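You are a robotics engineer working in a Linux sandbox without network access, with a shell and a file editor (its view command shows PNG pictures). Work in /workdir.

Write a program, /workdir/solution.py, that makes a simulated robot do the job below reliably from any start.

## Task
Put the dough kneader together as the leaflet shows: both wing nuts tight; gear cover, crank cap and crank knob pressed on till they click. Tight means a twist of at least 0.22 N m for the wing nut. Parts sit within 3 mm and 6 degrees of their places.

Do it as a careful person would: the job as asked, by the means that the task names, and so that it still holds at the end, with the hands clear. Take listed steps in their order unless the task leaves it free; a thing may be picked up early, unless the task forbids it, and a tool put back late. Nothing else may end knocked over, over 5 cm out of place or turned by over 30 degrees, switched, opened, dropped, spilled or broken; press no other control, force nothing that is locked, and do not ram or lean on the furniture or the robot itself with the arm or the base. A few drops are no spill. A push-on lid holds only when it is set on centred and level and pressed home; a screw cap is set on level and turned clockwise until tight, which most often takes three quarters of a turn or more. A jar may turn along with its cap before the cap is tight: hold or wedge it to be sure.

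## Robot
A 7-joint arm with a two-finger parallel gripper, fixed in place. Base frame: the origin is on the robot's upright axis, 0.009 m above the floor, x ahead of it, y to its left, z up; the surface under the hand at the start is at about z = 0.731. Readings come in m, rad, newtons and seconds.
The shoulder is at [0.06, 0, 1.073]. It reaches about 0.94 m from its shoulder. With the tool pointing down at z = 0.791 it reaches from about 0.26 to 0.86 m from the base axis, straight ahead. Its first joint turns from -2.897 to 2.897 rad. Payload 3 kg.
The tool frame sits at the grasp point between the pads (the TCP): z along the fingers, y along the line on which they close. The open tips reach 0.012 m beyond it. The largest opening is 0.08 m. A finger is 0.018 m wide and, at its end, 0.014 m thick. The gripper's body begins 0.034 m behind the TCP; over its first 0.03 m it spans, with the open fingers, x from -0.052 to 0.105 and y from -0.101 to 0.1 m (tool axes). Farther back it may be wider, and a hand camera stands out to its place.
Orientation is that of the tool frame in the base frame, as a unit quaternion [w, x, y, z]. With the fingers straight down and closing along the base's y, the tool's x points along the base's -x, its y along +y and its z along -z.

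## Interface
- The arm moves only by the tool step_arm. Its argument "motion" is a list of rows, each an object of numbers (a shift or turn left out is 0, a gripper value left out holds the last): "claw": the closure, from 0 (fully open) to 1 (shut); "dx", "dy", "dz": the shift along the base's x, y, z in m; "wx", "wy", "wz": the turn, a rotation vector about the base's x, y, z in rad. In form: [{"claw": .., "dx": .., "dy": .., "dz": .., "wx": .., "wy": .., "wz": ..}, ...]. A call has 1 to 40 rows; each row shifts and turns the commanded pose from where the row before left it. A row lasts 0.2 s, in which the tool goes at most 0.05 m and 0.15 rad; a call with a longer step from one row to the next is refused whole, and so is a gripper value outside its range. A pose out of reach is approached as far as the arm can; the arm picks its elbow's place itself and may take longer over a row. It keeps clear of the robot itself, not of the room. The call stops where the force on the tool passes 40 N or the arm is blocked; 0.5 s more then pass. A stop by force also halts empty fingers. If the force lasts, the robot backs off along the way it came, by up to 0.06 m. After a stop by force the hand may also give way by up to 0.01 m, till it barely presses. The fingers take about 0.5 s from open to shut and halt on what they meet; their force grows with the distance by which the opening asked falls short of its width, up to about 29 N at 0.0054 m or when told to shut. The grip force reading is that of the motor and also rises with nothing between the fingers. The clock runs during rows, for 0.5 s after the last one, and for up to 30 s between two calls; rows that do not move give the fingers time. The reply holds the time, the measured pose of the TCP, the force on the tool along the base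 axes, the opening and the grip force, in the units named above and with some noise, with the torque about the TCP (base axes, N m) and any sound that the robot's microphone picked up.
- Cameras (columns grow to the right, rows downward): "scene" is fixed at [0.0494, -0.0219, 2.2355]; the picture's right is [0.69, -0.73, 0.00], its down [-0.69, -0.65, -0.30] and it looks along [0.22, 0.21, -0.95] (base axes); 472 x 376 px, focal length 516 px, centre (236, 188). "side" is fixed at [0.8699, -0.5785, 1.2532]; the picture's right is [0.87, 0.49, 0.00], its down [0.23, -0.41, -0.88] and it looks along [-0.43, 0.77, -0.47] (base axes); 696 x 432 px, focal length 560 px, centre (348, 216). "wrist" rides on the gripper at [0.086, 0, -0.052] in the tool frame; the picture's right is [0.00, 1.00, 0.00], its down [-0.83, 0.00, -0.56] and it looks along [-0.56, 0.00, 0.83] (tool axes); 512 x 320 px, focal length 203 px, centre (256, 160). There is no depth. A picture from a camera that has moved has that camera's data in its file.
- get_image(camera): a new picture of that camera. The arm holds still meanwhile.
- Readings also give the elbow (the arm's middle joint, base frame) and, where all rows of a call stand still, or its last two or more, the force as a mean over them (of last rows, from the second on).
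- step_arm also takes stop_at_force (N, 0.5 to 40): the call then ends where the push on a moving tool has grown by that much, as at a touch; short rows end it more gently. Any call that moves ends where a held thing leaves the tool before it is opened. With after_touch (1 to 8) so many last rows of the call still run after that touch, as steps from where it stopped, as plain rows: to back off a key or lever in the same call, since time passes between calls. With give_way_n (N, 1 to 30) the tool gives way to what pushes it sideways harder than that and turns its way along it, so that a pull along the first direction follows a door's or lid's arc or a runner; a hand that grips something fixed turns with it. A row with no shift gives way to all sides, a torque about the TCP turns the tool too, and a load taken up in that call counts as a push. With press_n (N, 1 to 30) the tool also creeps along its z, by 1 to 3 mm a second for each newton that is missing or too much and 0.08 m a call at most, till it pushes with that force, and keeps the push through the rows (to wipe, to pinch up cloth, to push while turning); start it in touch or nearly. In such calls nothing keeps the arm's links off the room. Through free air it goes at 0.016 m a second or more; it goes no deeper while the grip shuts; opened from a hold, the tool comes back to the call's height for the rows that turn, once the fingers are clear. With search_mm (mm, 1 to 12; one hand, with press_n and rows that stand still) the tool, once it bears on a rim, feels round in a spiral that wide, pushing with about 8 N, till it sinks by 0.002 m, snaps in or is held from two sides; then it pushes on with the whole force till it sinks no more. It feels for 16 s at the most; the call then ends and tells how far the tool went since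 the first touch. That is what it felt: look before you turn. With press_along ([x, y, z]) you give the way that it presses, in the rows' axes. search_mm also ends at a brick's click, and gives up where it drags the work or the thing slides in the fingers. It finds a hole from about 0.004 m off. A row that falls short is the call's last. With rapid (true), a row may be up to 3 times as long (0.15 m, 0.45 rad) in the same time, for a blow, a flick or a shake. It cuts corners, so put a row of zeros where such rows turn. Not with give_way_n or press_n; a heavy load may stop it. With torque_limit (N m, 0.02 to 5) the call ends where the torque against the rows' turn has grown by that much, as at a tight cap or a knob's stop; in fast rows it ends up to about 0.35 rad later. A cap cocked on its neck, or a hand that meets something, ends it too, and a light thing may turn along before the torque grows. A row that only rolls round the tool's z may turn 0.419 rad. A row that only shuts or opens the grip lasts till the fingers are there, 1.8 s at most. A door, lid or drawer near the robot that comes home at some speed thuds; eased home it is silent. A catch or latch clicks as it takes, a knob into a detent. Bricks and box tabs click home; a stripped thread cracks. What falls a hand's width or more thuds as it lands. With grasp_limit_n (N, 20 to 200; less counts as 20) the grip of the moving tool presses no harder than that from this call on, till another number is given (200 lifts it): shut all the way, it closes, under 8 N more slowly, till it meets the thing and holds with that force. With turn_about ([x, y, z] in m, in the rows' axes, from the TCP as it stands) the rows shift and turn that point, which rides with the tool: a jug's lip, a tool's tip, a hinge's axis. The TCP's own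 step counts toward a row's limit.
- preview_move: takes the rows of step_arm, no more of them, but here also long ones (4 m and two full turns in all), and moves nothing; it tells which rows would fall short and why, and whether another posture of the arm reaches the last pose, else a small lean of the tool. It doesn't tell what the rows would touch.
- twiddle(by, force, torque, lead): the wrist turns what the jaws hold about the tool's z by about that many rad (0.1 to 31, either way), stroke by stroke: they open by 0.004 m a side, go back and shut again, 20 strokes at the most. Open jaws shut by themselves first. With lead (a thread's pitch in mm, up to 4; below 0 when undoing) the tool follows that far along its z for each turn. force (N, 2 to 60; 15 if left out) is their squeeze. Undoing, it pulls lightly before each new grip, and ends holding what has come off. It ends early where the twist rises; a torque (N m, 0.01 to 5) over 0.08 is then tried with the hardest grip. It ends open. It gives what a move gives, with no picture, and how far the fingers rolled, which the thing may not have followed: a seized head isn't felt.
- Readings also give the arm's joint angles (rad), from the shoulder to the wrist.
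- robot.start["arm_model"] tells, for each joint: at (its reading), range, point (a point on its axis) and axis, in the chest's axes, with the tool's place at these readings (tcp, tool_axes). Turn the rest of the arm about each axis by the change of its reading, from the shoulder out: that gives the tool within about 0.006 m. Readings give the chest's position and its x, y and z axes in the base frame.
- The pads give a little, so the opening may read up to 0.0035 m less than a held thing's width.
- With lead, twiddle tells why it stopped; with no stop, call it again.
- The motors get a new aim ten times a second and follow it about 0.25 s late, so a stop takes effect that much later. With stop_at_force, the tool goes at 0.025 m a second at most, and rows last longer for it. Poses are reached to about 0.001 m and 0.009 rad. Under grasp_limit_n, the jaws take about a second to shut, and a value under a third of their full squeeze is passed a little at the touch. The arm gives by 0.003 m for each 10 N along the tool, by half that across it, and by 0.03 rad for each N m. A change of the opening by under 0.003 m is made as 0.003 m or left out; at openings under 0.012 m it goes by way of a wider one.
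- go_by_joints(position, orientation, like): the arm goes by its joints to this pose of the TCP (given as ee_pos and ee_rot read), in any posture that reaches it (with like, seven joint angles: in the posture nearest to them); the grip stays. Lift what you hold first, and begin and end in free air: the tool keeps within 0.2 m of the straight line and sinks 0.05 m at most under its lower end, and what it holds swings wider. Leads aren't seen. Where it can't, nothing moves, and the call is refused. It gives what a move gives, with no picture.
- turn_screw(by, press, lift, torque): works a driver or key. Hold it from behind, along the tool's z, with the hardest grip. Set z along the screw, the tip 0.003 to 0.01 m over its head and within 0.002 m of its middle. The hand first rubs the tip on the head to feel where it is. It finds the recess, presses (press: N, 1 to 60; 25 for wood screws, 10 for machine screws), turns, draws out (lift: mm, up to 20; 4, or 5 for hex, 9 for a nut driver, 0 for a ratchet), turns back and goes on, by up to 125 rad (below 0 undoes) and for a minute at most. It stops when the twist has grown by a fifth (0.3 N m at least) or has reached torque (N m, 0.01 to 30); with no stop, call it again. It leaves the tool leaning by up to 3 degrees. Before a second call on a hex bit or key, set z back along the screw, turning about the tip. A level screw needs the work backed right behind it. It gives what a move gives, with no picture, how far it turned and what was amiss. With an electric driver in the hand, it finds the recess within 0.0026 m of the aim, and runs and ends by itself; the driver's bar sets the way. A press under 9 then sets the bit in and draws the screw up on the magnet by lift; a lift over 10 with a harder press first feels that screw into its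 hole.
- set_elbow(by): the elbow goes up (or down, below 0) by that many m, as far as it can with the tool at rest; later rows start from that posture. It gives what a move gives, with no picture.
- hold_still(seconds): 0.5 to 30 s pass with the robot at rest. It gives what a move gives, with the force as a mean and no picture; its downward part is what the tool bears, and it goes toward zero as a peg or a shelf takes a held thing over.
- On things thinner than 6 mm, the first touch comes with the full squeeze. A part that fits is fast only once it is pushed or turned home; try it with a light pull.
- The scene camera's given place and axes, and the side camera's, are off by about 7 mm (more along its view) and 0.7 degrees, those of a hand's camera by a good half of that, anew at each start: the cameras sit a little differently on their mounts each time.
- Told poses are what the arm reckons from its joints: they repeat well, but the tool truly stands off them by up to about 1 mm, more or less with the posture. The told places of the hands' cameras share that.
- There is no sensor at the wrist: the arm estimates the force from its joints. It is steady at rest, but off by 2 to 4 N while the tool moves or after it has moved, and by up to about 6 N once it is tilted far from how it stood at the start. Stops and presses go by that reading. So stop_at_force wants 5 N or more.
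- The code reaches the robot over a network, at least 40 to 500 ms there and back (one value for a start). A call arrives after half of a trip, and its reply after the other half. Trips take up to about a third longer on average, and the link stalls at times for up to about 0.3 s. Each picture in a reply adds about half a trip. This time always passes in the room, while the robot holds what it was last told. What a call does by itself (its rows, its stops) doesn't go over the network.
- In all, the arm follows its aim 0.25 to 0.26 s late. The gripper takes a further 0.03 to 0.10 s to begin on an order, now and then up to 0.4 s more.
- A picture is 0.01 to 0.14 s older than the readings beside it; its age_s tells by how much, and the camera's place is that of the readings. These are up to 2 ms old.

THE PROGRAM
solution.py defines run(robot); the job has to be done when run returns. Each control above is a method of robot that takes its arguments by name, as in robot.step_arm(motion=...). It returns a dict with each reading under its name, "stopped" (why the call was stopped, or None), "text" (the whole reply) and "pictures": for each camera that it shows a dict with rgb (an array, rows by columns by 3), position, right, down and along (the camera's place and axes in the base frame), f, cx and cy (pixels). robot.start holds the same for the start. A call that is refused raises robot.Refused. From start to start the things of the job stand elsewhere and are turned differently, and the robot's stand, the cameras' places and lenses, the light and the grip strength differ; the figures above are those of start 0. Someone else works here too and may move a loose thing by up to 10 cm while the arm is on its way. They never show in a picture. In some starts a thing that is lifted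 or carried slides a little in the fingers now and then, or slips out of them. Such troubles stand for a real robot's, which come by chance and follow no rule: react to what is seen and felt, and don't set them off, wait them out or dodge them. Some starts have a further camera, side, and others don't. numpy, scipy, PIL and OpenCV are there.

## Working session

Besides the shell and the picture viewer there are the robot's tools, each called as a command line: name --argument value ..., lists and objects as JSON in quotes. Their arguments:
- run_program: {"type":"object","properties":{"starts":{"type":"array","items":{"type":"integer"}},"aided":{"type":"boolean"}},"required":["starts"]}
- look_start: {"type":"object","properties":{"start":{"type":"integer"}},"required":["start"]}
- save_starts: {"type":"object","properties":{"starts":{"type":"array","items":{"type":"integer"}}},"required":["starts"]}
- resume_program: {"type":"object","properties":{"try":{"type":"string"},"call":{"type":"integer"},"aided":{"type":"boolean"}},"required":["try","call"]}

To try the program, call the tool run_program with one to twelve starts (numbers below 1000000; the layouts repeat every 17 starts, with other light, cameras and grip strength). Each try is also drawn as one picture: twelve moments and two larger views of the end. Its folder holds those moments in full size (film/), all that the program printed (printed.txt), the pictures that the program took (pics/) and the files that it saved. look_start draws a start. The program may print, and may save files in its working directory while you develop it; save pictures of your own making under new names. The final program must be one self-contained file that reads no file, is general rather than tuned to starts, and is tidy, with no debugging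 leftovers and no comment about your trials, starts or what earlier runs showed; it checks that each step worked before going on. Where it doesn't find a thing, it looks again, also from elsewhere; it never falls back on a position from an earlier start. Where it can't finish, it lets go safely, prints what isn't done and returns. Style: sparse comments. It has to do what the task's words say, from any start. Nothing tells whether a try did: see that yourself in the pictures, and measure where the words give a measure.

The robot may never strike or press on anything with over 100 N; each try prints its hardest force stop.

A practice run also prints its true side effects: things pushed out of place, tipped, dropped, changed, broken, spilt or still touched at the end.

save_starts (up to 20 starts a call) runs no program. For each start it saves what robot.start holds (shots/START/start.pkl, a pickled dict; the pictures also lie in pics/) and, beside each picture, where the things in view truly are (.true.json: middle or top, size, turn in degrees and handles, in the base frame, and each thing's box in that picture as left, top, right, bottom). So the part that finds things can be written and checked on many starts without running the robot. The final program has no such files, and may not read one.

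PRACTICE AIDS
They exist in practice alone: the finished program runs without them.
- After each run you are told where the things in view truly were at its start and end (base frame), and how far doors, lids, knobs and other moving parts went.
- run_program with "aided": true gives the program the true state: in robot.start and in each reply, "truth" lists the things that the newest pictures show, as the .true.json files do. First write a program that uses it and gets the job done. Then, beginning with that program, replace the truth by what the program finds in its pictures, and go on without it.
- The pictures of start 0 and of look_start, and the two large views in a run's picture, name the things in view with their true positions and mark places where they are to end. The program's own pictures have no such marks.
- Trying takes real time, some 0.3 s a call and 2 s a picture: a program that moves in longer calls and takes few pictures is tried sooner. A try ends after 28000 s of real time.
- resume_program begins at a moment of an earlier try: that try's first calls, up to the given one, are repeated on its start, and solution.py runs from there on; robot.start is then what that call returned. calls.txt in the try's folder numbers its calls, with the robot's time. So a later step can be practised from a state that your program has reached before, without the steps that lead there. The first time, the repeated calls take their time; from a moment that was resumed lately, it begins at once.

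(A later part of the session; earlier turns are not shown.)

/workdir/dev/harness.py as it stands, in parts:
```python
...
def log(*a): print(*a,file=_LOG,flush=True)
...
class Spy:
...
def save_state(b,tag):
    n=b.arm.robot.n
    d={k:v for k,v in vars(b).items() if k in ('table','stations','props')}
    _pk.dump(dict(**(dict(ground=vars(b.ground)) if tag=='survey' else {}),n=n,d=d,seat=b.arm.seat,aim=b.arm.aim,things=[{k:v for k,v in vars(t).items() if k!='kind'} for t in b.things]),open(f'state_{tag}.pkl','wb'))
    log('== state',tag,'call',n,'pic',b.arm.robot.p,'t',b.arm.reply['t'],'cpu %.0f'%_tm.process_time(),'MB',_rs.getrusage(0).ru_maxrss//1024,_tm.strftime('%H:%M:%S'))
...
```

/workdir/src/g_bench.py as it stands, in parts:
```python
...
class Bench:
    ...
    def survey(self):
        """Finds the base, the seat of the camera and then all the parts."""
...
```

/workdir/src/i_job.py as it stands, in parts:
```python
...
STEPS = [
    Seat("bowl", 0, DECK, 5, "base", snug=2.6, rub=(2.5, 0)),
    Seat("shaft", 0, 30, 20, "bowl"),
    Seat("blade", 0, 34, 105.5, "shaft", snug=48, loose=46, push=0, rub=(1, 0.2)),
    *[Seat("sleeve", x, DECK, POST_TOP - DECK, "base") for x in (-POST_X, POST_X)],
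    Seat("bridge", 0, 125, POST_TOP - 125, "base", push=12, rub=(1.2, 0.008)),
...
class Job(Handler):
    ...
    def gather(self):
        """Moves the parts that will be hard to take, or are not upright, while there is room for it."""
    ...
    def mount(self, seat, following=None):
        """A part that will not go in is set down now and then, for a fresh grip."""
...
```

run_program --starts '[137,138,139,140,141,142,143,144,145,146,147,148]'

```text
start 137: the program ran to its end; ended at 1835 s after 984 calls; force stops 0; side effects: none; picture: runs/053_start137/film.png
truly, at the start (base frame, m): kneader base middle [0.467, 0.201, 0.806], turned -58.0 degrees; kneader bowl middle [0.338, 0.583, 0.788], turned -82.0 degrees; drive shaft middle [0.357, 0.37, 0.808], turned -60.0 degrees; dough blade middle [0.14, 0.511, 0.765], turned 70.0 degrees; pillar sleeve middle [0.469, 0.435, 0.795], turned -60.0 degrees; pillar sleeve middle [0.413, 0.403, 0.795], turned -60.0 degrees; kneader bridge middle [0.661, -0.142, 0.769], turned 30.0 degrees; post washer middle [0.456, -0.047, 0.751], turned -60.0 degrees; post washer middle [0.483, -0.095, 0.751], turned -60.0 degrees; brass bush middle [0.617, -0.086, 0.751], turned -60.0 degrees; large gear middle [0.834, 0.057, 0.744], turned 147.0 degrees; steel pinion middle [0.655, -0.005, 0.771], turned 17.0 degrees; kneader crank middle [0.401, -0.002, 0.748], turned 66.0 degrees; breaker rod middle [0.229, 0.37, 0.783], turned -60.0 degrees; water dripper middle [0.297, 0.206, 0.757], turned -156.0 degrees; wing nut middle [0.368, 0.079, 0.744], turned 139.0 degrees
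truly, at the end (base frame, m): kneader base middle [0.467, 0.201, 0.806], turned -58.0 degrees; kneader bowl middle [0.468, 0.201, 0.8], turned -118.0 degrees; drive shaft middle [0.467, 0.202, 0.83], turned -119.0 degrees; dough blade middle [0.476, 0.207, 0.794], turned 62.0 degrees; pillar sleeve middle [0.531, 0.099, 0.807], turned -58.0 degrees; pillar sleeve middle [0.403, 0.302, 0.807], turned -35.0 degrees; kneader bridge middle [0.467, 0.202, 0.874], turned -58.0 degrees; post washer middle [0.403, 0.302, 0.868], turned 34.0 degrees; post washer middle [0.531, 0.099, 0.868], turned -150.0 degrees; brass bush middle [0.467, 0.202, 0.868], turned -111.0 degrees; large gear middle [0.467, 0.202, 0.885], turned 122.0 degrees; steel pinion middle [0.485, 0.173, 0.896], turned 122.0 degrees; kneader crank middle [0.501, 0.147, 0.916], turned -58.0 degrees; breaker rod middle [0.437, 0.249, 0.843], turned -38.0 degrees; water dripper middle [0.508, 0.138, 0.874], turned -54.0 degrees; wing nut middle [0.531, 0.099, 0.878], turned -47.0 degrees
Setback: the part slipped out of the fingers.
The kneader is put together.

start 138: the program ran to its end; ended at 2295 s after 1021 calls; force stops 0; side effects: none; picture: runs/053_start138/film.png
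truly, at the start (base frame, m): kneader base middle [0.403, 0.407, 0.802], turned -40.0 degrees; kneader bowl middle [0.128, 0.721, 0.784], turned 144.0 degrees; drive shaft middle [0.241, 0.529, 0.804], turned -39.0 degrees; dough blade middle [-0.003, 0.589, 0.764], turned 158.0 degrees; pillar sleeve middle [0.323, 0.63, 0.791], turned -39.0 degrees; pillar sleeve middle [0.282, 0.579, 0.791], turned -39.0 degrees; kneader bridge middle [0.705, 0.157, 0.765], turned 51.0 degrees; post washer middle [0.48, 0.173, 0.748], turned -39.0 degrees; post washer middle [0.522, 0.138, 0.748], turned -39.0 degrees; brass bush middle [0.645, 0.193, 0.747], turned -39.0 degrees; large gear middle [0.726, 0.301, 0.748], turned -39.0 degrees; steel pinion middle [0.804, 0.372, 0.759], turned -171.0 degrees; kneader crank middle [0.417, 0.206, 0.744], turned 46.0 degrees; breaker rod middle [0.121, 0.485, 0.779], turned -39.0 degrees; water dripper middle [0.099, 0.421, 0.753], turned 68.0 degrees; wing nut middle [0.24, 0.375, 0.74], turned -35.0 degrees
truly, at the end (base frame, m): kneader base middle [0.403, 0.406, 0.802], turned -40.0 degrees; kneader bowl middle [0.403, 0.407, 0.796], turned 91.0 degrees; drive shaft middle [0.403, 0.407, 0.826], turned -94.0 degrees; dough blade middle [0.408, 0.416, 0.79], turned 86.0 degrees; pillar sleeve middle [0.495, 0.328, 0.803], turned -38.0 degrees; pillar sleeve middle [0.311, 0.484, 0.803], turned -20.0 degrees; kneader bridge middle [0.402, 0.407, 0.87], turned -40.0 degrees; post washer middle [0.312, 0.484, 0.865], turned 46.0 degrees; post washer middle [0.494, 0.329, 0.865], turned 49.0 degrees; brass bush middle [0.402, 0.407, 0.864], turned -47.0 degrees; large gear middle [0.403, 0.407, 0.881], turned 25.0 degrees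; steel pinion middle [0.428, 0.385, 0.893], turned -40.0 degrees; kneader crank middle [0.452, 0.365, 0.912], turned -39.0 degrees; breaker rod middle [0.359, 0.443, 0.839], turned -19.0 degrees; water dripper middle [0.46, 0.358, 0.87], turned 1.0 degrees; wing nut middle [0.311, 0.484, 0.874], turned -27.0 degrees
The kneader is put together.

start 139: the program ran to its end; ended at 1841 s after 1006 calls; force stops 0; side effects: none; picture: runs/053_start139/film.png
truly, at the start (base frame, m): kneader base middle [0.439, 0.463, 0.815], turned -48.0 degrees; kneader bowl middle [0.269, 0.769, 0.797], turned -50.0 degrees; drive shaft middle [0.302, 0.614, 0.817], turned -50.0 degrees; dough blade middle [0.11, 0.7, 0.776], turned -16.0 degrees; pillar sleeve middle [0.401, 0.697, 0.804], turned -50.0 degrees; pillar sleeve middle [0.352, 0.656, 0.804], turned -50.0 degrees; kneader bridge middle [0.69, 0.162, 0.778], turned 40.0 degrees; post washer middle [0.472, 0.22, 0.76], turned -50.0 degrees; post washer middle [0.507, 0.178, 0.76], turned -50.0 degrees; brass bush middle [0.638, 0.209, 0.759], turned -50.0 degrees; large gear middle [0.675, 0.281, 0.76], turned 173.0 degrees; steel pinion middle [0.528, 0.084, 0.772], turned -70.0 degrees; kneader crank middle [0.361, 0.339, 0.757], turned -38.0 degrees; breaker rod middle [0.176, 0.592, 0.792], turned -50.0 degrees; water dripper middle [0.236, 0.463, 0.766], turned 23.0 degrees; wing nut middle [0.303, 0.406, 0.753], turned 58.0 degrees
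truly, at the end (base frame, m): kneader base middle [0.438, 0.463, 0.815], turned -48.0 degrees; kneader bowl middle [0.439, 0.464, 0.809], turned -65.0 degrees; drive shaft middle [0.439, 0.464, 0.839], turned -48.0 degrees; dough blade middle [0.441, 0.453, 0.802], turned -48.0 degrees; pillar sleeve middle [0.358, 0.552, 0.816], turned -47.0 degrees; pillar sleeve middle [0.52, 0.374, 0.816], turned -22.0 degrees; kneader bridge middle [0.439, 0.463, 0.883], turned -48.0 degrees; post washer middle [0.358, 0.551, 0.877], turned 36.0 degrees; post washer middle [0.52, 0.374, 0.877], turned 10.0 degrees; brass bush middle [0.439, 0.464, 0.876], turned -118.0 degrees; large gear middle [0.439, 0.464, 0.893], turned 132.0 degrees; steel pinion middle [0.461, 0.439, 0.905], turned -48.0 degrees; kneader crank middle [0.482, 0.415, 0.924], turned -47.0 degrees; breaker rod middle [0.401, 0.505, 0.852], turned -37.0 degrees; water dripper middle [0.49, 0.408, 0.883], turned 115.0 degrees; wing nut middle [0.358, 0.552, 0.887], turned 133.0 degrees
Setback: something is in the way of the fingers.
The kneader is put together.

start 140: the program ran to its end; ended at 1795 s after 1012 calls; force stops 0; side effects: kn cap on the floor; picture: runs/053_start140/film.png
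truly, at the start (base frame, m): kneader base middle [0.506, 0.173, 0.805], turned -59.0 degrees; kneader bowl middle [0.349, 0.558, 0.787], turned -122.0 degrees; drive shaft middle [0.382, 0.343, 0.807], turned -57.0 degrees; dough blade middle [0.227, 0.413, 0.767], turned -141.0 degrees; pillar sleeve middle [0.491, 0.414, 0.794], turned -57.0 degrees; pillar sleeve middle [0.436, 0.379, 0.794], turned -57.0 degrees; kneader bridge middle [0.71, -0.153, 0.768], turned 33.0 degrees; post washer middle [0.5, -0.069, 0.751], turned -57.0 degrees; post washer middle [0.53, -0.115, 0.751], turned -57.0 degrees; brass bush middle [0.664, -0.099, 0.75], turned -57.0 degrees; large gear middle [0.559, -0.06, 0.751], turned 55.0 degrees; steel pinion middle [0.428, -0.032, 0.762], turned -106.0 degrees; kneader crank middle [0.665, 0.008, 0.755], turned -57.0 degrees; breaker rod middle [0.254, 0.338, 0.782], turned -57.0 degrees; water dripper middle [0.38, 0.075, 0.756], turned 105.0 degrees; wing nut middle [0.623, -0.13, 0.751], turned -19.0 degrees
truly, at the end (base frame, m): kneader base middle [0.506, 0.173, 0.805], turned -59.0 degrees; kneader bowl middle [0.508, 0.173, 0.799], turned 133.0 degrees; drive shaft middle [0.508, 0.173, 0.829], turned -113.0 degrees; dough blade middle [0.498, 0.177, 0.793], turned -174.0 degrees; pillar sleeve middle [0.446, 0.277, 0.806], turned -53.0 degrees; pillar sleeve middle [0.567, 0.069, 0.806], turned -36.0 degrees; kneader bridge middle [0.507, 0.174, 0.873], turned -60.0 degrees; brass bush middle [0.507, 0.174, 0.867], turned -72.0 degrees; large gear middle [0.508, 0.174, 0.884], turned 4.0 degrees; steel pinion middle [0.523, 0.145, 0.896], turned -58.0 degrees; kneader crank middle [0.54, 0.118, 0.914], turned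 -58.0 degrees; breaker rod middle [0.478, 0.223, 0.842], turned -37.0 degrees; water dripper middle [0.545, 0.109, 0.873], turned 177.0 degrees; wing nut middle [0.567, 0.07, 0.877], turned 124.0 degrees; wing nut middle [0.445, 0.276, 0.877], turned 127.0 degrees; gear cover middle [0.512, 0.165, 0.882], turned -60.0 degrees
Setback: the part slipped out of the fingers.
Stopped: the cap is nowhere to be seen.
Not fitted: cap

start 141: the program ran to its end; ended at 2349 s after 1058 calls; force stops 0; side effects: none; picture: runs/053_start141/film.png
truly, at the start (base frame, m): kneader base middle [0.38, 0.414, 0.815], turned -32.0 degrees; kneader bowl middle [0.118, 0.646, 0.797], turned -32.0 degrees; drive shaft middle [0.198, 0.509, 0.816], turned -32.0 degrees; dough blade middle [-0.02, 0.497, 0.776], turned -117.0 degrees; pillar sleeve middle [0.266, 0.619, 0.804], turned -32.0 degrees; pillar sleeve middle [0.232, 0.564, 0.804], turned -32.0 degrees; kneader bridge middle [0.707, 0.2, 0.778], turned 58.0 degrees; post washer middle [0.481, 0.187, 0.76], turned -32.0 degrees; post washer middle [0.528, 0.158, 0.76], turned -32.0 degrees; brass bush middle [0.642, 0.229, 0.759], turned -32.0 degrees; large gear middle [0.8, 0.427, 0.752], turned 179.0 degrees; steel pinion middle [0.611, 0.156, 0.78], turned 136.0 degrees; kneader crank middle [0.61, 0.331, 0.765], turned 148.0 degrees; breaker rod middle [0.085, 0.449, 0.792], turned -32.0 degrees; water dripper middle [0.217, 0.372, 0.765], turned 156.0 degrees; wing nut middle [0.412, 0.23, 0.753], turned 108.0 degrees
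truly, at the end (base frame, m): kneader base middle [0.38, 0.413, 0.815], turned -32.0 degrees; kneader bowl middle [0.381, 0.414, 0.809], turned -66.0 degrees; drive shaft middle [0.381, 0.414, 0.838], turned -90.0 degrees; dough blade middle [0.371, 0.414, 0.802], turned -150.0 degrees; pillar sleeve middle [0.279, 0.477, 0.816], turned -24.0 degrees; pillar sleeve middle [0.482, 0.35, 0.816], turned -27.0 degrees; kneader bridge middle [0.381, 0.413, 0.883], turned -32.0 degrees; post washer middle [0.278, 0.477, 0.877], turned 68.0 degrees; post washer middle [0.482, 0.35, 0.877], turned 80.0 degrees; brass bush middle [0.382, 0.414, 0.876], turned 36.0 degrees; large gear middle [0.381, 0.414, 0.893], turned -31.0 degrees; steel pinion middle [0.41, 0.396, 0.905], turned 147.0 degrees; kneader crank middle [0.436, 0.379, 0.924], turned -33.0 degrees; breaker rod middle [0.333, 0.443, 0.852], turned -16.0 degrees; water dripper middle [0.446, 0.375, 0.882], turned -105.0 degrees; wing nut middle [0.278, 0.476, 0.887], turned 155.0 degrees
Setback: the part slipped out of the fingers.
Setback: the part slipped out of the fingers.
Setback: the part slipped out of the fingers.
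The kneader is put together.

start 142: the program ran to its end; ended at 1830 s after 976 calls; force stops 0; side effects: none; picture: runs/053_start142/film.png
truly, at the start (base frame, m): kneader base middle [0.523, 0.383, 0.808], turned -55.0 degrees; kneader bowl middle [0.381, 0.764, 0.79], turned -132.0 degrees; drive shaft middle [0.42, 0.547, 0.81], turned -56.0 degrees; dough blade middle [0.188, 0.694, 0.766], turned 59.0 degrees; pillar sleeve middle [0.529, 0.619, 0.797], turned -56.0 degrees; pillar sleeve middle [0.474, 0.583, 0.797], turned -56.0 degrees; kneader bridge middle [0.754, 0.054, 0.771], turned 34.0 degrees; post washer middle [0.543, 0.137, 0.753], turned -56.0 degrees; post washer middle [0.574, 0.091, 0.753], turned -56.0 degrees; brass bush middle [0.707, 0.107, 0.753], turned -56.0 degrees; large gear middle [0.904, 0.219, 0.746], turned 140.0 degrees; steel pinion middle [0.758, 0.147, 0.773], turned -56.0 degrees; kneader crank middle [0.448, 0.233, 0.75], turned 163.0 degrees; breaker rod middle [0.293, 0.541, 0.785], turned -56.0 degrees; water dripper middle [0.38, 0.352, 0.759], turned 151.0 degrees; wing nut middle [0.813, -0.046, 0.746], turned 173.0 degrees
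truly, at the end (base frame, m): kneader base middle [0.522, 0.383, 0.808], turned -55.0 degrees; kneader bowl middle [0.523, 0.382, 0.802], turned -159.0 degrees; drive shaft middle [0.522, 0.383, 0.832], turned -55.0 degrees; dough blade middle [0.531, 0.388, 0.796], turned 63.0 degrees; pillar sleeve middle [0.452, 0.48, 0.809], turned -55.0 degrees; pillar sleeve middle [0.591, 0.285, 0.809], turned -72.0 degrees; kneader bridge middle [0.522, 0.382, 0.876], turned -55.0 degrees; post washer middle [0.453, 0.48, 0.87], turned 46.0 degrees; post washer middle [0.591, 0.285, 0.87], turned 2.0 degrees; brass bush middle [0.522, 0.383, 0.87], turned -72.0 degrees; large gear middle [0.522, 0.383, 0.887], turned 125.0 degrees; steel pinion middle [0.541, 0.355, 0.898], turned -54.0 degrees; kneader crank middle [0.559, 0.329, 0.918], turned -53.0 degrees; breaker rod middle [0.49, 0.428, 0.845], turned -33.0 degrees; water dripper middle [0.566, 0.321, 0.876], turned -100.0 degrees; wing nut middle [0.591, 0.285, 0.88], turned -44.0 degrees
The kneader is put together.

start 143: the program ran to its end; ended at 272 s after 152 calls; force stops 0; side effects: none; picture: runs/053_start143/film.png
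truly, at the start (base frame, m): kneader base middle [0.207, 0.429, 0.81], turned -12.0 degrees; kneader bowl middle [-0.164, 0.598, 0.792], turned 157.0 degrees; drive shaft middle [0.007, 0.47, 0.812], turned -13.0 degrees; dough blade middle [-0.186, 0.382, 0.772], turned 103.0 degrees; pillar sleeve middle [0.036, 0.597, 0.799], turned -13.0 degrees; pillar sleeve middle [0.021, 0.533, 0.799], turned -13.0 degrees; kneader bridge middle [0.588, 0.342, 0.773], turned 77.0 degrees; post washer middle [0.378, 0.256, 0.756], turned -13.0 degrees; post washer middle [0.432, 0.244, 0.756], turned -13.0 degrees; brass bush middle [0.517, 0.347, 0.755], turned -13.0 degrees; large gear middle [0.542, 0.48, 0.756], turned -13.0 degrees; steel pinion middle [0.557, 0.635, 0.767], turned 159.0 degrees; kneader crank middle [0.611, 0.61, 0.752], turned 78.0 degrees; breaker rod middle [-0.081, 0.378, 0.787], turned -13.0 degrees; water dripper middle [-0.037, 0.292, 0.761], turned -96.0 degrees; wing nut middle [0.168, 0.28, 0.748], turned -88.0 degrees
truly, at the end (base frame, m): kneader base middle [0.207, 0.429, 0.81], turned -12.0 degrees; kneader bowl middle [0.207, 0.43, 0.804], turned 116.0 degrees; drive shaft middle [0.208, 0.43, 0.834], turned -72.0 degrees; dough blade middle [-0.186, 0.382, 0.772], turned 103.0 degrees; pillar sleeve middle [0.036, 0.597, 0.799], turned -13.0 degrees; pillar sleeve middle [0.021, 0.534, 0.799], turned -13.0 degrees; kneader bridge middle [0.588, 0.342, 0.773], turned 77.0 degrees; post washer middle [0.378, 0.256, 0.756], turned -13.0 degrees; post washer middle [0.432, 0.244, 0.756], turned -13.0 degrees; brass bush middle [0.517, 0.347, 0.755], turned -13.0 degrees; large gear middle [0.542, 0.48, 0.756], turned -13.0 degrees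; steel pinion middle [0.557, 0.635, 0.767], turned 159.0 degrees; kneader crank middle [0.611, 0.61, 0.752], turned 78.0 degrees; breaker rod middle [-0.081, 0.378, 0.787], turned -13.0 degrees; water dripper middle [-0.037, 0.292, 0.761], turned -96.0 degrees; wing nut middle [0.168, 0.28, 0.748], turned -88.0 degrees
Setback: something is in the way of the fingers.
Stopped: row 1 steps farther than a row can; nothing moved.
Not fitted: blade, sleeve, sleeve, bridge, washer, washer, nut, nut, bush, gear, pinion, cover, dripper, rod, crank, knob, cap

start 144: the program ran to its end; ended at 2534 s after 1129 calls; force stops 0; side effects: none; picture: runs/053_start144/film.png
truly, at the start (base frame, m): kneader base middle [0.377, 0.405, 0.811], turned -39.0 degrees; kneader bowl middle [0.157, 0.677, 0.793], turned -41.0 degrees; drive shaft middle [0.214, 0.529, 0.813], turned -41.0 degrees; dough blade middle [0.022, 0.529, 0.773], turned -129.0 degrees; pillar sleeve middle [0.299, 0.628, 0.8], turned -41.0 degrees; pillar sleeve middle [0.256, 0.578, 0.8], turned -41.0 degrees; kneader bridge middle [0.668, 0.145, 0.774], turned 49.0 degrees; post washer middle [0.443, 0.167, 0.756], turned -41.0 degrees; post washer middle [0.485, 0.131, 0.756], turned -41.0 degrees; brass bush middle [0.609, 0.183, 0.756], turned -41.0 degrees; large gear middle [0.781, 0.447, 0.749], turned 16.0 degrees; steel pinion middle [0.378, 0.147, 0.768], turned 147.0 degrees; kneader crank middle [0.58, 0.287, 0.761], turned -41.0 degrees; breaker rod middle [0.093, 0.488, 0.788], turned -41.0 degrees; water dripper middle [0.347, 0.236, 0.762], turned 165.0 degrees; wing nut middle [0.523, 0.108, 0.757], turned 103.0 degrees
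truly, at the end (base frame, m): kneader base middle [0.377, 0.405, 0.811], turned -39.0 degrees; kneader bowl middle [0.377, 0.406, 0.805], turned -87.0 degrees; drive shaft middle [0.377, 0.406, 0.835], turned -39.0 degrees; dough blade middle [0.366, 0.407, 0.799], turned -159.0 degrees; pillar sleeve middle [0.284, 0.48, 0.812], turned -30.0 degrees; pillar sleeve middle [0.47, 0.328, 0.812], turned -10.0 degrees; kneader bridge middle [0.377, 0.404, 0.879], turned -39.0 degrees; post washer middle [0.283, 0.481, 0.873], turned 45.0 degrees; post washer middle [0.47, 0.329, 0.873], turned -126.0 degrees; brass bush middle [0.377, 0.405, 0.873], turned -113.0 degrees; large gear middle [0.377, 0.406, 0.89], turned 140.0 degrees; steel pinion middle [0.403, 0.383, 0.901], turned -39.0 degrees; kneader crank middle [0.427, 0.363, 0.921], turned -39.0 degrees; breaker rod middle [0.334, 0.44, 0.848], turned -20.0 degrees; water dripper middle [0.436, 0.358, 0.879], turned -123.0 degrees; wing nut middle [0.284, 0.481, 0.883], turned 136.0 degrees
Setback: the part slipped out of the fingers.
Setback: the fingers missed the part.
Setback: the part slipped out of the fingers.
Setback: the arm was stopped on its way.
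Setback: the part slipped out of the fingers.
The kneader is put together.

start 145: the program ran to its end; ended at 2087 s after 1039 calls; force stops 0; side effects: none; picture: runs/053_start145/film.png
truly, at the start (base frame, m): kneader base middle [0.411, 0.492, 0.806], turned -45.0 degrees; kneader bowl middle [0.209, 0.778, 0.788], turned -45.0 degrees; drive shaft middle [0.256, 0.626, 0.808], turned -45.0 degrees; dough blade middle [0.173, 0.499, 0.766], turned 26.0 degrees; pillar sleeve middle [0.347, 0.718, 0.795], turned -45.0 degrees; pillar sleeve middle [0.301, 0.672, 0.795], turned -45.0 degrees; kneader bridge middle [0.681, 0.21, 0.769], turned 45.0 degrees; post washer middle [0.458, 0.248, 0.751], turned -45.0 degrees; post washer middle [0.497, 0.209, 0.751], turned -45.0 degrees; brass bush middle [0.624, 0.252, 0.751], turned -45.0 degrees; large gear middle [0.81, 0.451, 0.744], turned 124.0 degrees; steel pinion middle [0.511, 0.154, 0.771], turned -171.0 degrees; kneader crank middle [0.689, 0.08, 0.748], turned 85.0 degrees; breaker rod middle [0.132, 0.594, 0.783], turned -45.0 degrees; water dripper middle [0.009, 0.724, 0.757], turned 40.0 degrees; wing nut middle [0.275, 0.455, 0.744], turned -61.0 degrees
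truly, at the end (base frame, m): kneader base middle [0.411, 0.492, 0.806], turned -45.0 degrees; kneader bowl middle [0.412, 0.492, 0.8], turned -61.0 degrees; drive shaft middle [0.412, 0.492, 0.83], turned -48.0 degrees; dough blade middle [0.414, 0.482, 0.794], turned -48.0 degrees; pillar sleeve middle [0.326, 0.576, 0.807], turned -29.0 degrees; pillar sleeve middle [0.497, 0.407, 0.807], turned -19.0 degrees; kneader bridge middle [0.412, 0.491, 0.874], turned -45.0 degrees; post washer middle [0.326, 0.576, 0.868], turned 47.0 degrees; post washer middle [0.496, 0.407, 0.868], turned -141.0 degrees; brass bush middle [0.412, 0.492, 0.868], turned -33.0 degrees; large gear middle [0.412, 0.492, 0.885], turned 135.0 degrees; steel pinion middle [0.436, 0.468, 0.896], turned -45.0 degrees; kneader crank middle [0.458, 0.446, 0.916], turned -44.0 degrees; breaker rod middle [0.372, 0.531, 0.843], turned -30.0 degrees; water dripper middle [0.465, 0.439, 0.874], turned 67.0 degrees; wing nut middle [0.496, 0.407, 0.878], turned -42.0 degrees
Setback: the part slipped out of the fingers.
Setback: the part slipped out of the fingers.
The kneader is put together.

start 146: the program ran to its end; ended at 1934 s after 1013 calls; force stops 0; side effects: none; picture: runs/053_start146/film.png
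truly, at the start (base frame, m): kneader base middle [0.441, 0.371, 0.82], turned -42.0 degrees; kneader bowl middle [0.214, 0.65, 0.802], turned -42.0 degrees; drive shaft middle [0.269, 0.501, 0.822], turned -42.0 degrees; dough blade middle [0.051, 0.574, 0.781], turned -30.0 degrees; pillar sleeve middle [0.355, 0.598, 0.809], turned -42.0 degrees; pillar sleeve middle [0.312, 0.549, 0.809], turned -42.0 degrees; kneader bridge middle [0.716, 0.109, 0.783], turned 48.0 degrees; post washer middle [0.492, 0.135, 0.765], turned -42.0 degrees; post washer middle [0.533, 0.098, 0.765], turned -42.0 degrees; brass bush middle [0.657, 0.148, 0.764], turned -42.0 degrees; large gear middle [0.81, 0.36, 0.757], turned -19.0 degrees; steel pinion middle [0.732, 0.218, 0.785], turned -57.0 degrees; kneader crank middle [0.561, 0.163, 0.77], turned -52.0 degrees; breaker rod middle [0.147, 0.462, 0.797], turned -42.0 degrees; water dripper middle [0.233, 0.359, 0.771], turned 111.0 degrees; wing nut middle [0.309, 0.302, 0.758], turned -31.0 degrees
truly, at the end (base frame, m): kneader base middle [0.441, 0.371, 0.82], turned -42.0 degrees; kneader bowl middle [0.441, 0.372, 0.814], turned -78.0 degrees; drive shaft middle [0.441, 0.372, 0.844], turned -102.0 degrees; dough blade middle [0.444, 0.362, 0.807], turned -44.0 degrees; pillar sleeve middle [0.352, 0.452, 0.821], turned -45.0 degrees; pillar sleeve middle [0.529, 0.29, 0.821], turned -26.0 degrees; kneader bridge middle [0.441, 0.372, 0.888], turned -43.0 degrees; post washer middle [0.353, 0.452, 0.882], turned -114.0 degrees; post washer middle [0.529, 0.289, 0.882], turned 54.0 degrees; brass bush middle [0.441, 0.372, 0.881], turned -33.0 degrees; large gear middle [0.441, 0.372, 0.898], turned 23.0 degrees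; steel pinion middle [0.466, 0.349, 0.91], turned -43.0 degrees; kneader crank middle [0.489, 0.328, 0.929], turned -42.0 degrees; breaker rod middle [0.4, 0.41, 0.857], turned -21.0 degrees; water dripper middle [0.497, 0.321, 0.888], turned 158.0 degrees; wing nut middle [0.53, 0.29, 0.892], turned -40.0 degrees
The kneader is put together.

start 147: the program ran to its end; ended at 1991 s after 1014 calls; force stops 0; side effects: none; picture: runs/053_start147/film.png
truly, at the start (base frame, m): kneader base middle [0.374, -0.299, 0.803], turned -129.0 degrees; kneader bowl middle [0.7, -0.047, 0.785], turned -25.0 degrees; drive shaft middle [0.51, -0.15, 0.804], turned -131.0 degrees; dough blade middle [0.582, 0.119, 0.761], turned 13.0 degrees; pillar sleeve middle [0.608, -0.235, 0.792], turned -131.0 degrees; pillar sleeve middle [0.559, -0.192, 0.792], turned -131.0 degrees; kneader bridge middle [0.124, -0.602, 0.766], turned -41.0 degrees; post washer middle [0.147, -0.377, 0.748], turned -131.0 degrees; post washer middle [0.111, -0.419, 0.748], turned -131.0 degrees; brass bush middle [0.162, -0.543, 0.747], turned -131.0 degrees; large gear middle [0.249, -0.608, 0.748], turned -150.0 degrees; steel pinion middle [0.058, -0.441, 0.768], turned -71.0 degrees; kneader crank middle [0.23, -0.235, 0.745], turned 93.0 degrees; breaker rod middle [0.469, -0.028, 0.78], turned -131.0 degrees; water dripper middle [0.279, -0.177, 0.753], turned -130.0 degrees; wing nut middle [0.469, -0.71, 0.74], turned 150.0 degrees
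truly, at the end (base frame, m): kneader base middle [0.374, -0.299, 0.803], turned -129.0 degrees; kneader bowl middle [0.375, -0.299, 0.797], turned 11.0 degrees; drive shaft middle [0.375, -0.299, 0.826], turned 170.0 degrees; dough blade middle [0.383, -0.306, 0.79], turned -11.0 degrees; pillar sleeve middle [0.299, -0.392, 0.804], turned -130.0 degrees; pillar sleeve middle [0.449, -0.206, 0.804], turned -92.0 degrees; kneader bridge middle [0.374, -0.299, 0.871], turned -129.0 degrees; post washer middle [0.449, -0.206, 0.865], turned 158.0 degrees; post washer middle [0.298, -0.393, 0.865], turned 133.0 degrees; brass bush middle [0.375, -0.3, 0.864], turned -125.0 degrees; large gear middle [0.375, -0.299, 0.881], turned -129.0 degrees; steel pinion middle [0.353, -0.325, 0.893], turned 52.0 degrees; kneader crank middle [0.333, -0.35, 0.912], turned -128.0 degrees; breaker rod middle [0.41, -0.256, 0.84], turned -118.0 degrees; water dripper middle [0.327, -0.358, 0.87], turned 153.0 degrees; wing nut middle [0.449, -0.206, 0.875], turned -119.0 degrees
The kneader is put together.

start 148: the program ran to its end; ended at 1962 s after 945 calls; force stops 0; side effects: none; picture: runs/053_start148/film.png
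truly, at the start (base frame, m): kneader base middle [0.42, 0.449, 0.814], turned -40.0 degrees; kneader bowl middle [0.155, 0.764, 0.796], turned 22.0 degrees; drive shaft middle [0.252, 0.568, 0.816], turned -40.0 degrees; dough blade middle [0.009, 0.575, 0.775], turned -25.0 degrees; pillar sleeve middle [0.335, 0.668, 0.803], turned -40.0 degrees; pillar sleeve middle [0.294, 0.618, 0.803], turned -40.0 degrees; kneader bridge middle [0.714, 0.192, 0.777], turned 50.0 degrees; post washer middle [0.488, 0.21, 0.76], turned -40.0 degrees; post washer middle [0.531, 0.175, 0.76], turned -40.0 degrees; brass bush middle [0.653, 0.229, 0.759], turned -40.0 degrees; large gear middle [0.842, 0.164, 0.752], turned 44.0 degrees; steel pinion middle [0.648, 0.318, 0.779], turned -180.0 degrees; kneader crank middle [0.419, 0.261, 0.756], turned -68.0 degrees; breaker rod middle [0.132, 0.525, 0.791], turned -40.0 degrees; water dripper middle [0.185, 0.472, 0.773], turned 64.0 degrees; wing nut middle [0.27, 0.381, 0.752], turned -169.0 degrees
truly, at the end (base frame, m): kneader base middle [0.42, 0.448, 0.814], turned -40.0 degrees; kneader bowl middle [0.42, 0.449, 0.808], turned -14.0 degrees; drive shaft middle [0.42, 0.449, 0.838], turned -102.0 degrees; dough blade middle [0.423, 0.44, 0.802], turned -42.0 degrees; pillar sleeve middle [0.512, 0.372, 0.815], turned -34.0 degrees; pillar sleeve middle [0.327, 0.525, 0.815], turned -12.0 degrees; kneader bridge middle [0.419, 0.449, 0.882], turned -40.0 degrees; post washer middle [0.327, 0.525, 0.876], turned 45.0 degrees; post washer middle [0.512, 0.373, 0.876], turned 51.0 degrees; brass bush middle [0.42, 0.449, 0.876], turned -94.0 degrees; large gear middle [0.42, 0.449, 0.893], turned 140.0 degrees;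 steel pinion middle [0.445, 0.427, 0.904], turned -40.0 degrees; kneader crank middle [0.47, 0.407, 0.924], turned -39.0 degrees; breaker rod middle [0.376, 0.485, 0.851], turned -16.0 degrees; water dripper middle [0.478, 0.4, 0.882], turned 28.0 degrees; wing nut middle [0.512, 0.372, 0.886], turned -8.0 degrees
The kneader is put together.
```

```bash
cd /workdir; tail -22 runs/053_start143/calls.txt; ls runs/053_start143/pics | tail -8; cat src/a_base.py | sed -n 1,129p
```

```text
130 243.0 s step_arm
131 243.8 s step_arm
132 244.6 s step_arm
133 245.4 s step_arm
134 249.3 s step_arm
135 249.4 s get_image
136 253.7 s step_arm
137 253.8 s get_image
138 257.5 s step_arm
139 257.6 s get_image
140 260.9 s step_arm
141 261.0 s get_image
142 262.7 s step_arm
143 262.8 s get_image
144 264.3 s step_arm
145 264.4 s get_image
146 265.4 s set_elbow
147 267.8 s step_arm
148 268.6 s step_arm
149 268.7 s get_image
150 269.6 s step_arm
151 271.7 s step_arm
165_wrist.json
165_wrist.png
167_wrist.json
167_wrist.png
169_wrist.json
169_wrist.png
174_wrist.json
174_wrist.png
"""Assembles the dough kneader, steering by the hand camera and by touch.

The parts are found by fitting edge models to the pictures. In the leaflet's order, each one is looked at closely,
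taken, measured in the fingers, felt into its seat and checked. Lengths are in m unless a note says mm.
"""
import contextlib
import copy
import functools
import itertools
import re

import cv2
import numpy as np
from scipy.ndimage import maximum_filter
from scipy.spatial import ConvexHull, cKDTree
from scipy.spatial.transform import Rotation

MM = 0.001
TURN = 2 * np.pi
UP = np.array([0.0, 0.0, 1.0])


# ---------------------------------------------------------------- poses

def vec(*values):
    return np.array(values, float)


def second(pair):
    return pair[1]


def cheapest(options, extra):
    """The (option, cost) that is best once extra(option), which is slow to work out, is added."""
    best = None, np.inf
    for option, cost in sorted(options, key=second):
        if cost < best[1]:
            best = min(best, (option, cost + extra(option)), key=second)
    return best


def norm(v):
    return np.linalg.norm(v, axis=-1)


def unit(v):
    return v / np.maximum(norm(v), 1e-12)[..., None]


def wrap(angle, period=TURN):
    return (angle + period / 2) % period - period / 2


def heading(angle):
    return vec(np.cos(angle), np.sin(angle), 0)


def pose(place=(0, 0, 0), turn=(0, 0, 0)):
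    T = np.eye(4)
    T[:3, :3] = Rotation.from_rotvec(turn).as_matrix()
    T[:3, 3] = place
    return T


def shift(x=0.0, y=0.0, z=0.0):
    return pose((x, y, z))


def spin(angle):
    return pose(turn=(0, 0, angle))


def inv(T):
    return np.linalg.inv(T)


def apply(T, points):
    return points @ T[:3, :3].T + T[:3, 3]


def turn_of(T):
    return Rotation.from_matrix(T[:3, :3]).as_rotvec()


def tilt_of(T):
    """The shortest turn that takes the vertical to the frame's z."""
    axis = np.cross(UP, T[:3, 2]) + (1e-9, 0, 0)
    return unit(axis) * np.arctan2(norm(axis), T[2, 2])


def yaw_of(T):
    level = pose(turn=-tilt_of(T)) @ T
    return np.arctan2(level[1, 0], level[0, 0])


def alike(a, b, distance, angle):
    return norm(a[:3, 3] - b[:3, 3]) < distance and norm(turn_of(inv(a) @ b)) < angle


def standing(place, yaw=0.0, tilt=(0, 0, 0)):
    return pose(place, tilt) @ spin(yaw)


# A "hand" frame is the tool frame turned over: z up the fingers, x away from the camera.
FLIP = pose(turn=(0, np.pi, 0))
SHOULDER = vec(0.06, 0, 1.073)
MOUNT = np.array([[0, 0.82685, 0.56243, -0.0864],
                  [1, 0, 0, 0.0017],
                  [0, 0.56243, -0.82685, 0.0537],
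                  [0, 0, 0, 1]])


def bearing(place):
    return np.arctan2(place[1] - SHOULDER[1], place[0] - SHOULDER[0])


def radius(place):
    return norm(place[:2] - SHOULDER[:2])


def leaning(place, yaw, lean):
    """A hand whose fingers point ahead by the angle lean."""
    return standing(place, yaw) @ pose(turn=(0, -lean, 0))


def viewing(target, yaw, lean, distance):
    return leaning(target, yaw, lean) @ pose(-MOUNT[:3, 3] - MOUNT[:3, 2] * distance)
```

View /workdir/runs/053_start143/film.png

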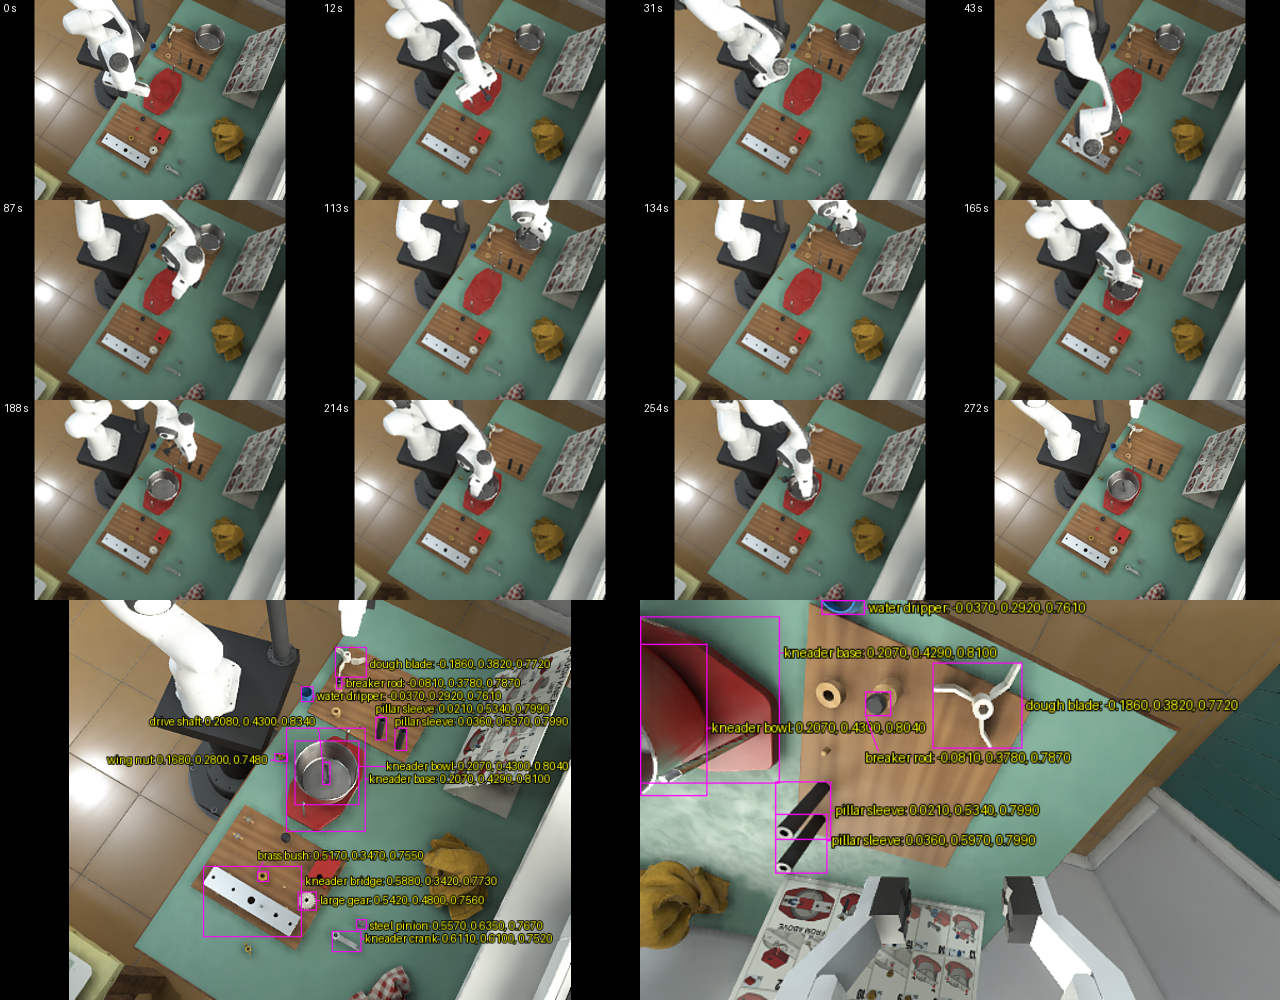

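```bash
cd /workdir && cat build.sh tmp/full.py tmp/res.py; cat dev/hook.py 2>/dev/null | head -80; ls dev
```

```text
#!/bin/bash
cd /workdir; if [ -n "$1" ]; then cat src/*.py dev/harness.py "$@" > solution.py; else cat src/*.py | grep -v '^ *log(' > solution.py; fi; python3 -m py_compile solution.py && wc -l solution.py
_run=run
def run(robot):
    try: _run(Spy(robot))
    except Exception:
        import traceback;log('FAILED',traceback.format_exc())
def run(robot):
    b=load_state(robot,'044_start116',6);a=b.arm;a.aim=a.hand
    n=[0];ins=b.insert
    def insert(seat,goal):
        if not b.held.set_downs: raise Trouble('test: does not go in')
        ins(seat,goal)
    b.insert=insert
    steps(b,7,7)
_run=run
def run(robot):
    try: _run(robot)
    except Exception:
        import traceback;log('FAILED',traceback.format_exc())
ba.py
calls.py
dv.py
harness.py
lg.sh
lib0.py
lint.py
meas.py
mont.py
param.py
pm.py
stat.py
stops.py
sub.py
sum.sh
```

```bash
cd /workdir && cat dev/harness.py; cat > tmp/short.py <<'E'
def run(robot):
    try:
        b=Job(Spy(robot));b.survey();save_state(b,'survey');b.gather()
        for k in range(3):
            save_state(b,k-1);b.mount(*STEPS[k:k+2])
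    except Exception:
        import traceback;log('FAILED',traceback.format_exc())
E
./build.sh tmp/short.py
```

```text
# ======== development harness
import pickle as _pk, time as _tm, re as _re, os as _os, resource as _rs
np.set_printoptions(precision=2,suppress=True,linewidth=200)
_LOG=open('log.txt','w')
def log(*a): print(*a,file=_LOG,flush=True)
def show(T): return f"{T[:3,3]*1000} yaw {np.degrees(yaw_of(T)):.1f} tilt {np.degrees(tilt_of(T)[:2]).round(1)}"
def extra(a): return ' | '.join(l for l in a.text.split('\n') if l.split(':')[0] not in ('t','ee_pos','ee_rot','ft_force','mean force','ft_torque','grip_width','grasp_force','joint angles','elbow','chest position','chest axes','stops so far') and not l.startswith('joints allow'))
class Spy:
    def __init__(s,robot,n=0): s._r=robot;s.start=robot.start;s.Refused=robot.Refused;s.n=n;s.p=0;s.f=open('texts.txt','w')
    def __getattr__(s,name):
        fn=getattr(s._r,name)
        def call(**kw):
            o=fn(**kw);s.n+=1;s.p+=name=='get_image'
            print('#',s.n,name,{k:(len(v) if k=='motion' else v) for k,v in kw.items()},'\n',o.get('text'),file=s.f,flush=True)
            for l in o.get('text','').split('\n'):
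                if 'sound' in l or 'heard' in l: log('   SOUND',s.n,l)
            return o
        return call
def save_state(b,tag):
    n=b.arm.robot.n
    d={k:v for k,v in vars(b).items() if k in ('table','stations','props')}
    _pk.dump(dict(**(dict(ground=vars(b.ground)) if tag=='survey' else {}),n=n,d=d,seat=b.arm.seat,aim=b.arm.aim,things=[{k:v for k,v in vars(t).items() if k!='kind'} for t in b.things]),open(f'state_{tag}.pkl','wb'))
    log('== state',tag,'call',n,'pic',b.arm.robot.p,'t',b.arm.reply['t'],'cpu %.0f'%_tm.process_time(),'MB',_rs.getrusage(0).ru_maxrss//1024,_tm.strftime('%H:%M:%S'))
def load_state(robot,run,tag,first=None):
    d=_pk.load(open(f'/workdir/runs/{run}/state_{tag}.pkl','rb'));b=Job(Spy(robot,d['n']));b.arm.seat[:]=d['seat'];b.arm.aim=d['aim']
    b.ground=Ground(np.eye(4));vars(b.ground).update(_pk.load(open(f'/workdir/runs/{first or run}/state_survey.pkl','rb'))['ground']);vars(b).update(d['d'])
    for t,v in zip(b.things,d['things']): vars(t).update(v)
    return b
def steps(b,first=0,last=99):
    for k in range(first,min(last+1,len(STEPS))):
        log('STEP',k,STEPS[k].name);b.mount(*STEPS[k:k+2]);save_state(b,k)
2156 solution.py
```

run_program --starts '[143]'

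```text
start 143: the program ran to its end; ended at 321 s after 175 calls; force stops 0; side effects: none; picture: runs/054_start143/film.png
truly, at the start (base frame, m): kneader base middle [0.207, 0.429, 0.81], turned -12.0 degrees; kneader bowl middle [-0.164, 0.598, 0.792], turned 157.0 degrees; drive shaft middle [0.007, 0.47, 0.812], turned -13.0 degrees; dough blade middle [-0.186, 0.382, 0.772], turned 103.0 degrees; pillar sleeve middle [0.036, 0.597, 0.799], turned -13.0 degrees; pillar sleeve middle [0.021, 0.533, 0.799], turned -13.0 degrees; kneader bridge middle [0.588, 0.342, 0.773], turned 77.0 degrees; post washer middle [0.378, 0.256, 0.756], turned -13.0 degrees; post washer middle [0.432, 0.244, 0.756], turned -13.0 degrees; brass bush middle [0.517, 0.347, 0.755], turned -13.0 degrees; large gear middle [0.542, 0.48, 0.756], turned -13.0 degrees; steel pinion middle [0.557, 0.635, 0.767], turned 159.0 degrees; kneader crank middle [0.611, 0.61, 0.752], turned 78.0 degrees; breaker rod middle [-0.081, 0.378, 0.787], turned -13.0 degrees; water dripper middle [-0.037, 0.292, 0.761], turned -96.0 degrees; wing nut middle [0.168, 0.28, 0.748], turned -88.0 degrees
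truly, at the end (base frame, m): kneader base middle [0.207, 0.429, 0.81], turned -12.0 degrees; kneader bowl middle [0.206, 0.43, 0.804], turned 149.0 degrees; drive shaft middle [0.207, 0.43, 0.834], turned -73.0 degrees; dough blade middle [0.215, 0.423, 0.798], turned -13.0 degrees; pillar sleeve middle [0.036, 0.597, 0.799], turned -13.0 degrees; pillar sleeve middle [0.021, 0.533, 0.799], turned -13.0 degrees; kneader bridge middle [0.588, 0.342, 0.773], turned 77.0 degrees; post washer middle [0.378, 0.256, 0.756], turned -13.0 degrees; post washer middle [0.432, 0.244, 0.756], turned -13.0 degrees; brass bush middle [0.517, 0.347, 0.755], turned -13.0 degrees; large gear middle [0.542, 0.48, 0.756], turned -13.0 degrees; steel pinion middle [0.557, 0.635, 0.767], turned 159.0 degrees; kneader crank middle [0.611, 0.61, 0.752], turned 78.0 degrees; breaker rod middle [-0.081, 0.378, 0.787], turned -13.0 degrees; water dripper middle [-0.037, 0.292, 0.761], turned -96.0 degrees; wing nut middle [0.168, 0.28, 0.748], turned -88.0 degrees
Setback: something is in the way of the fingers.
```

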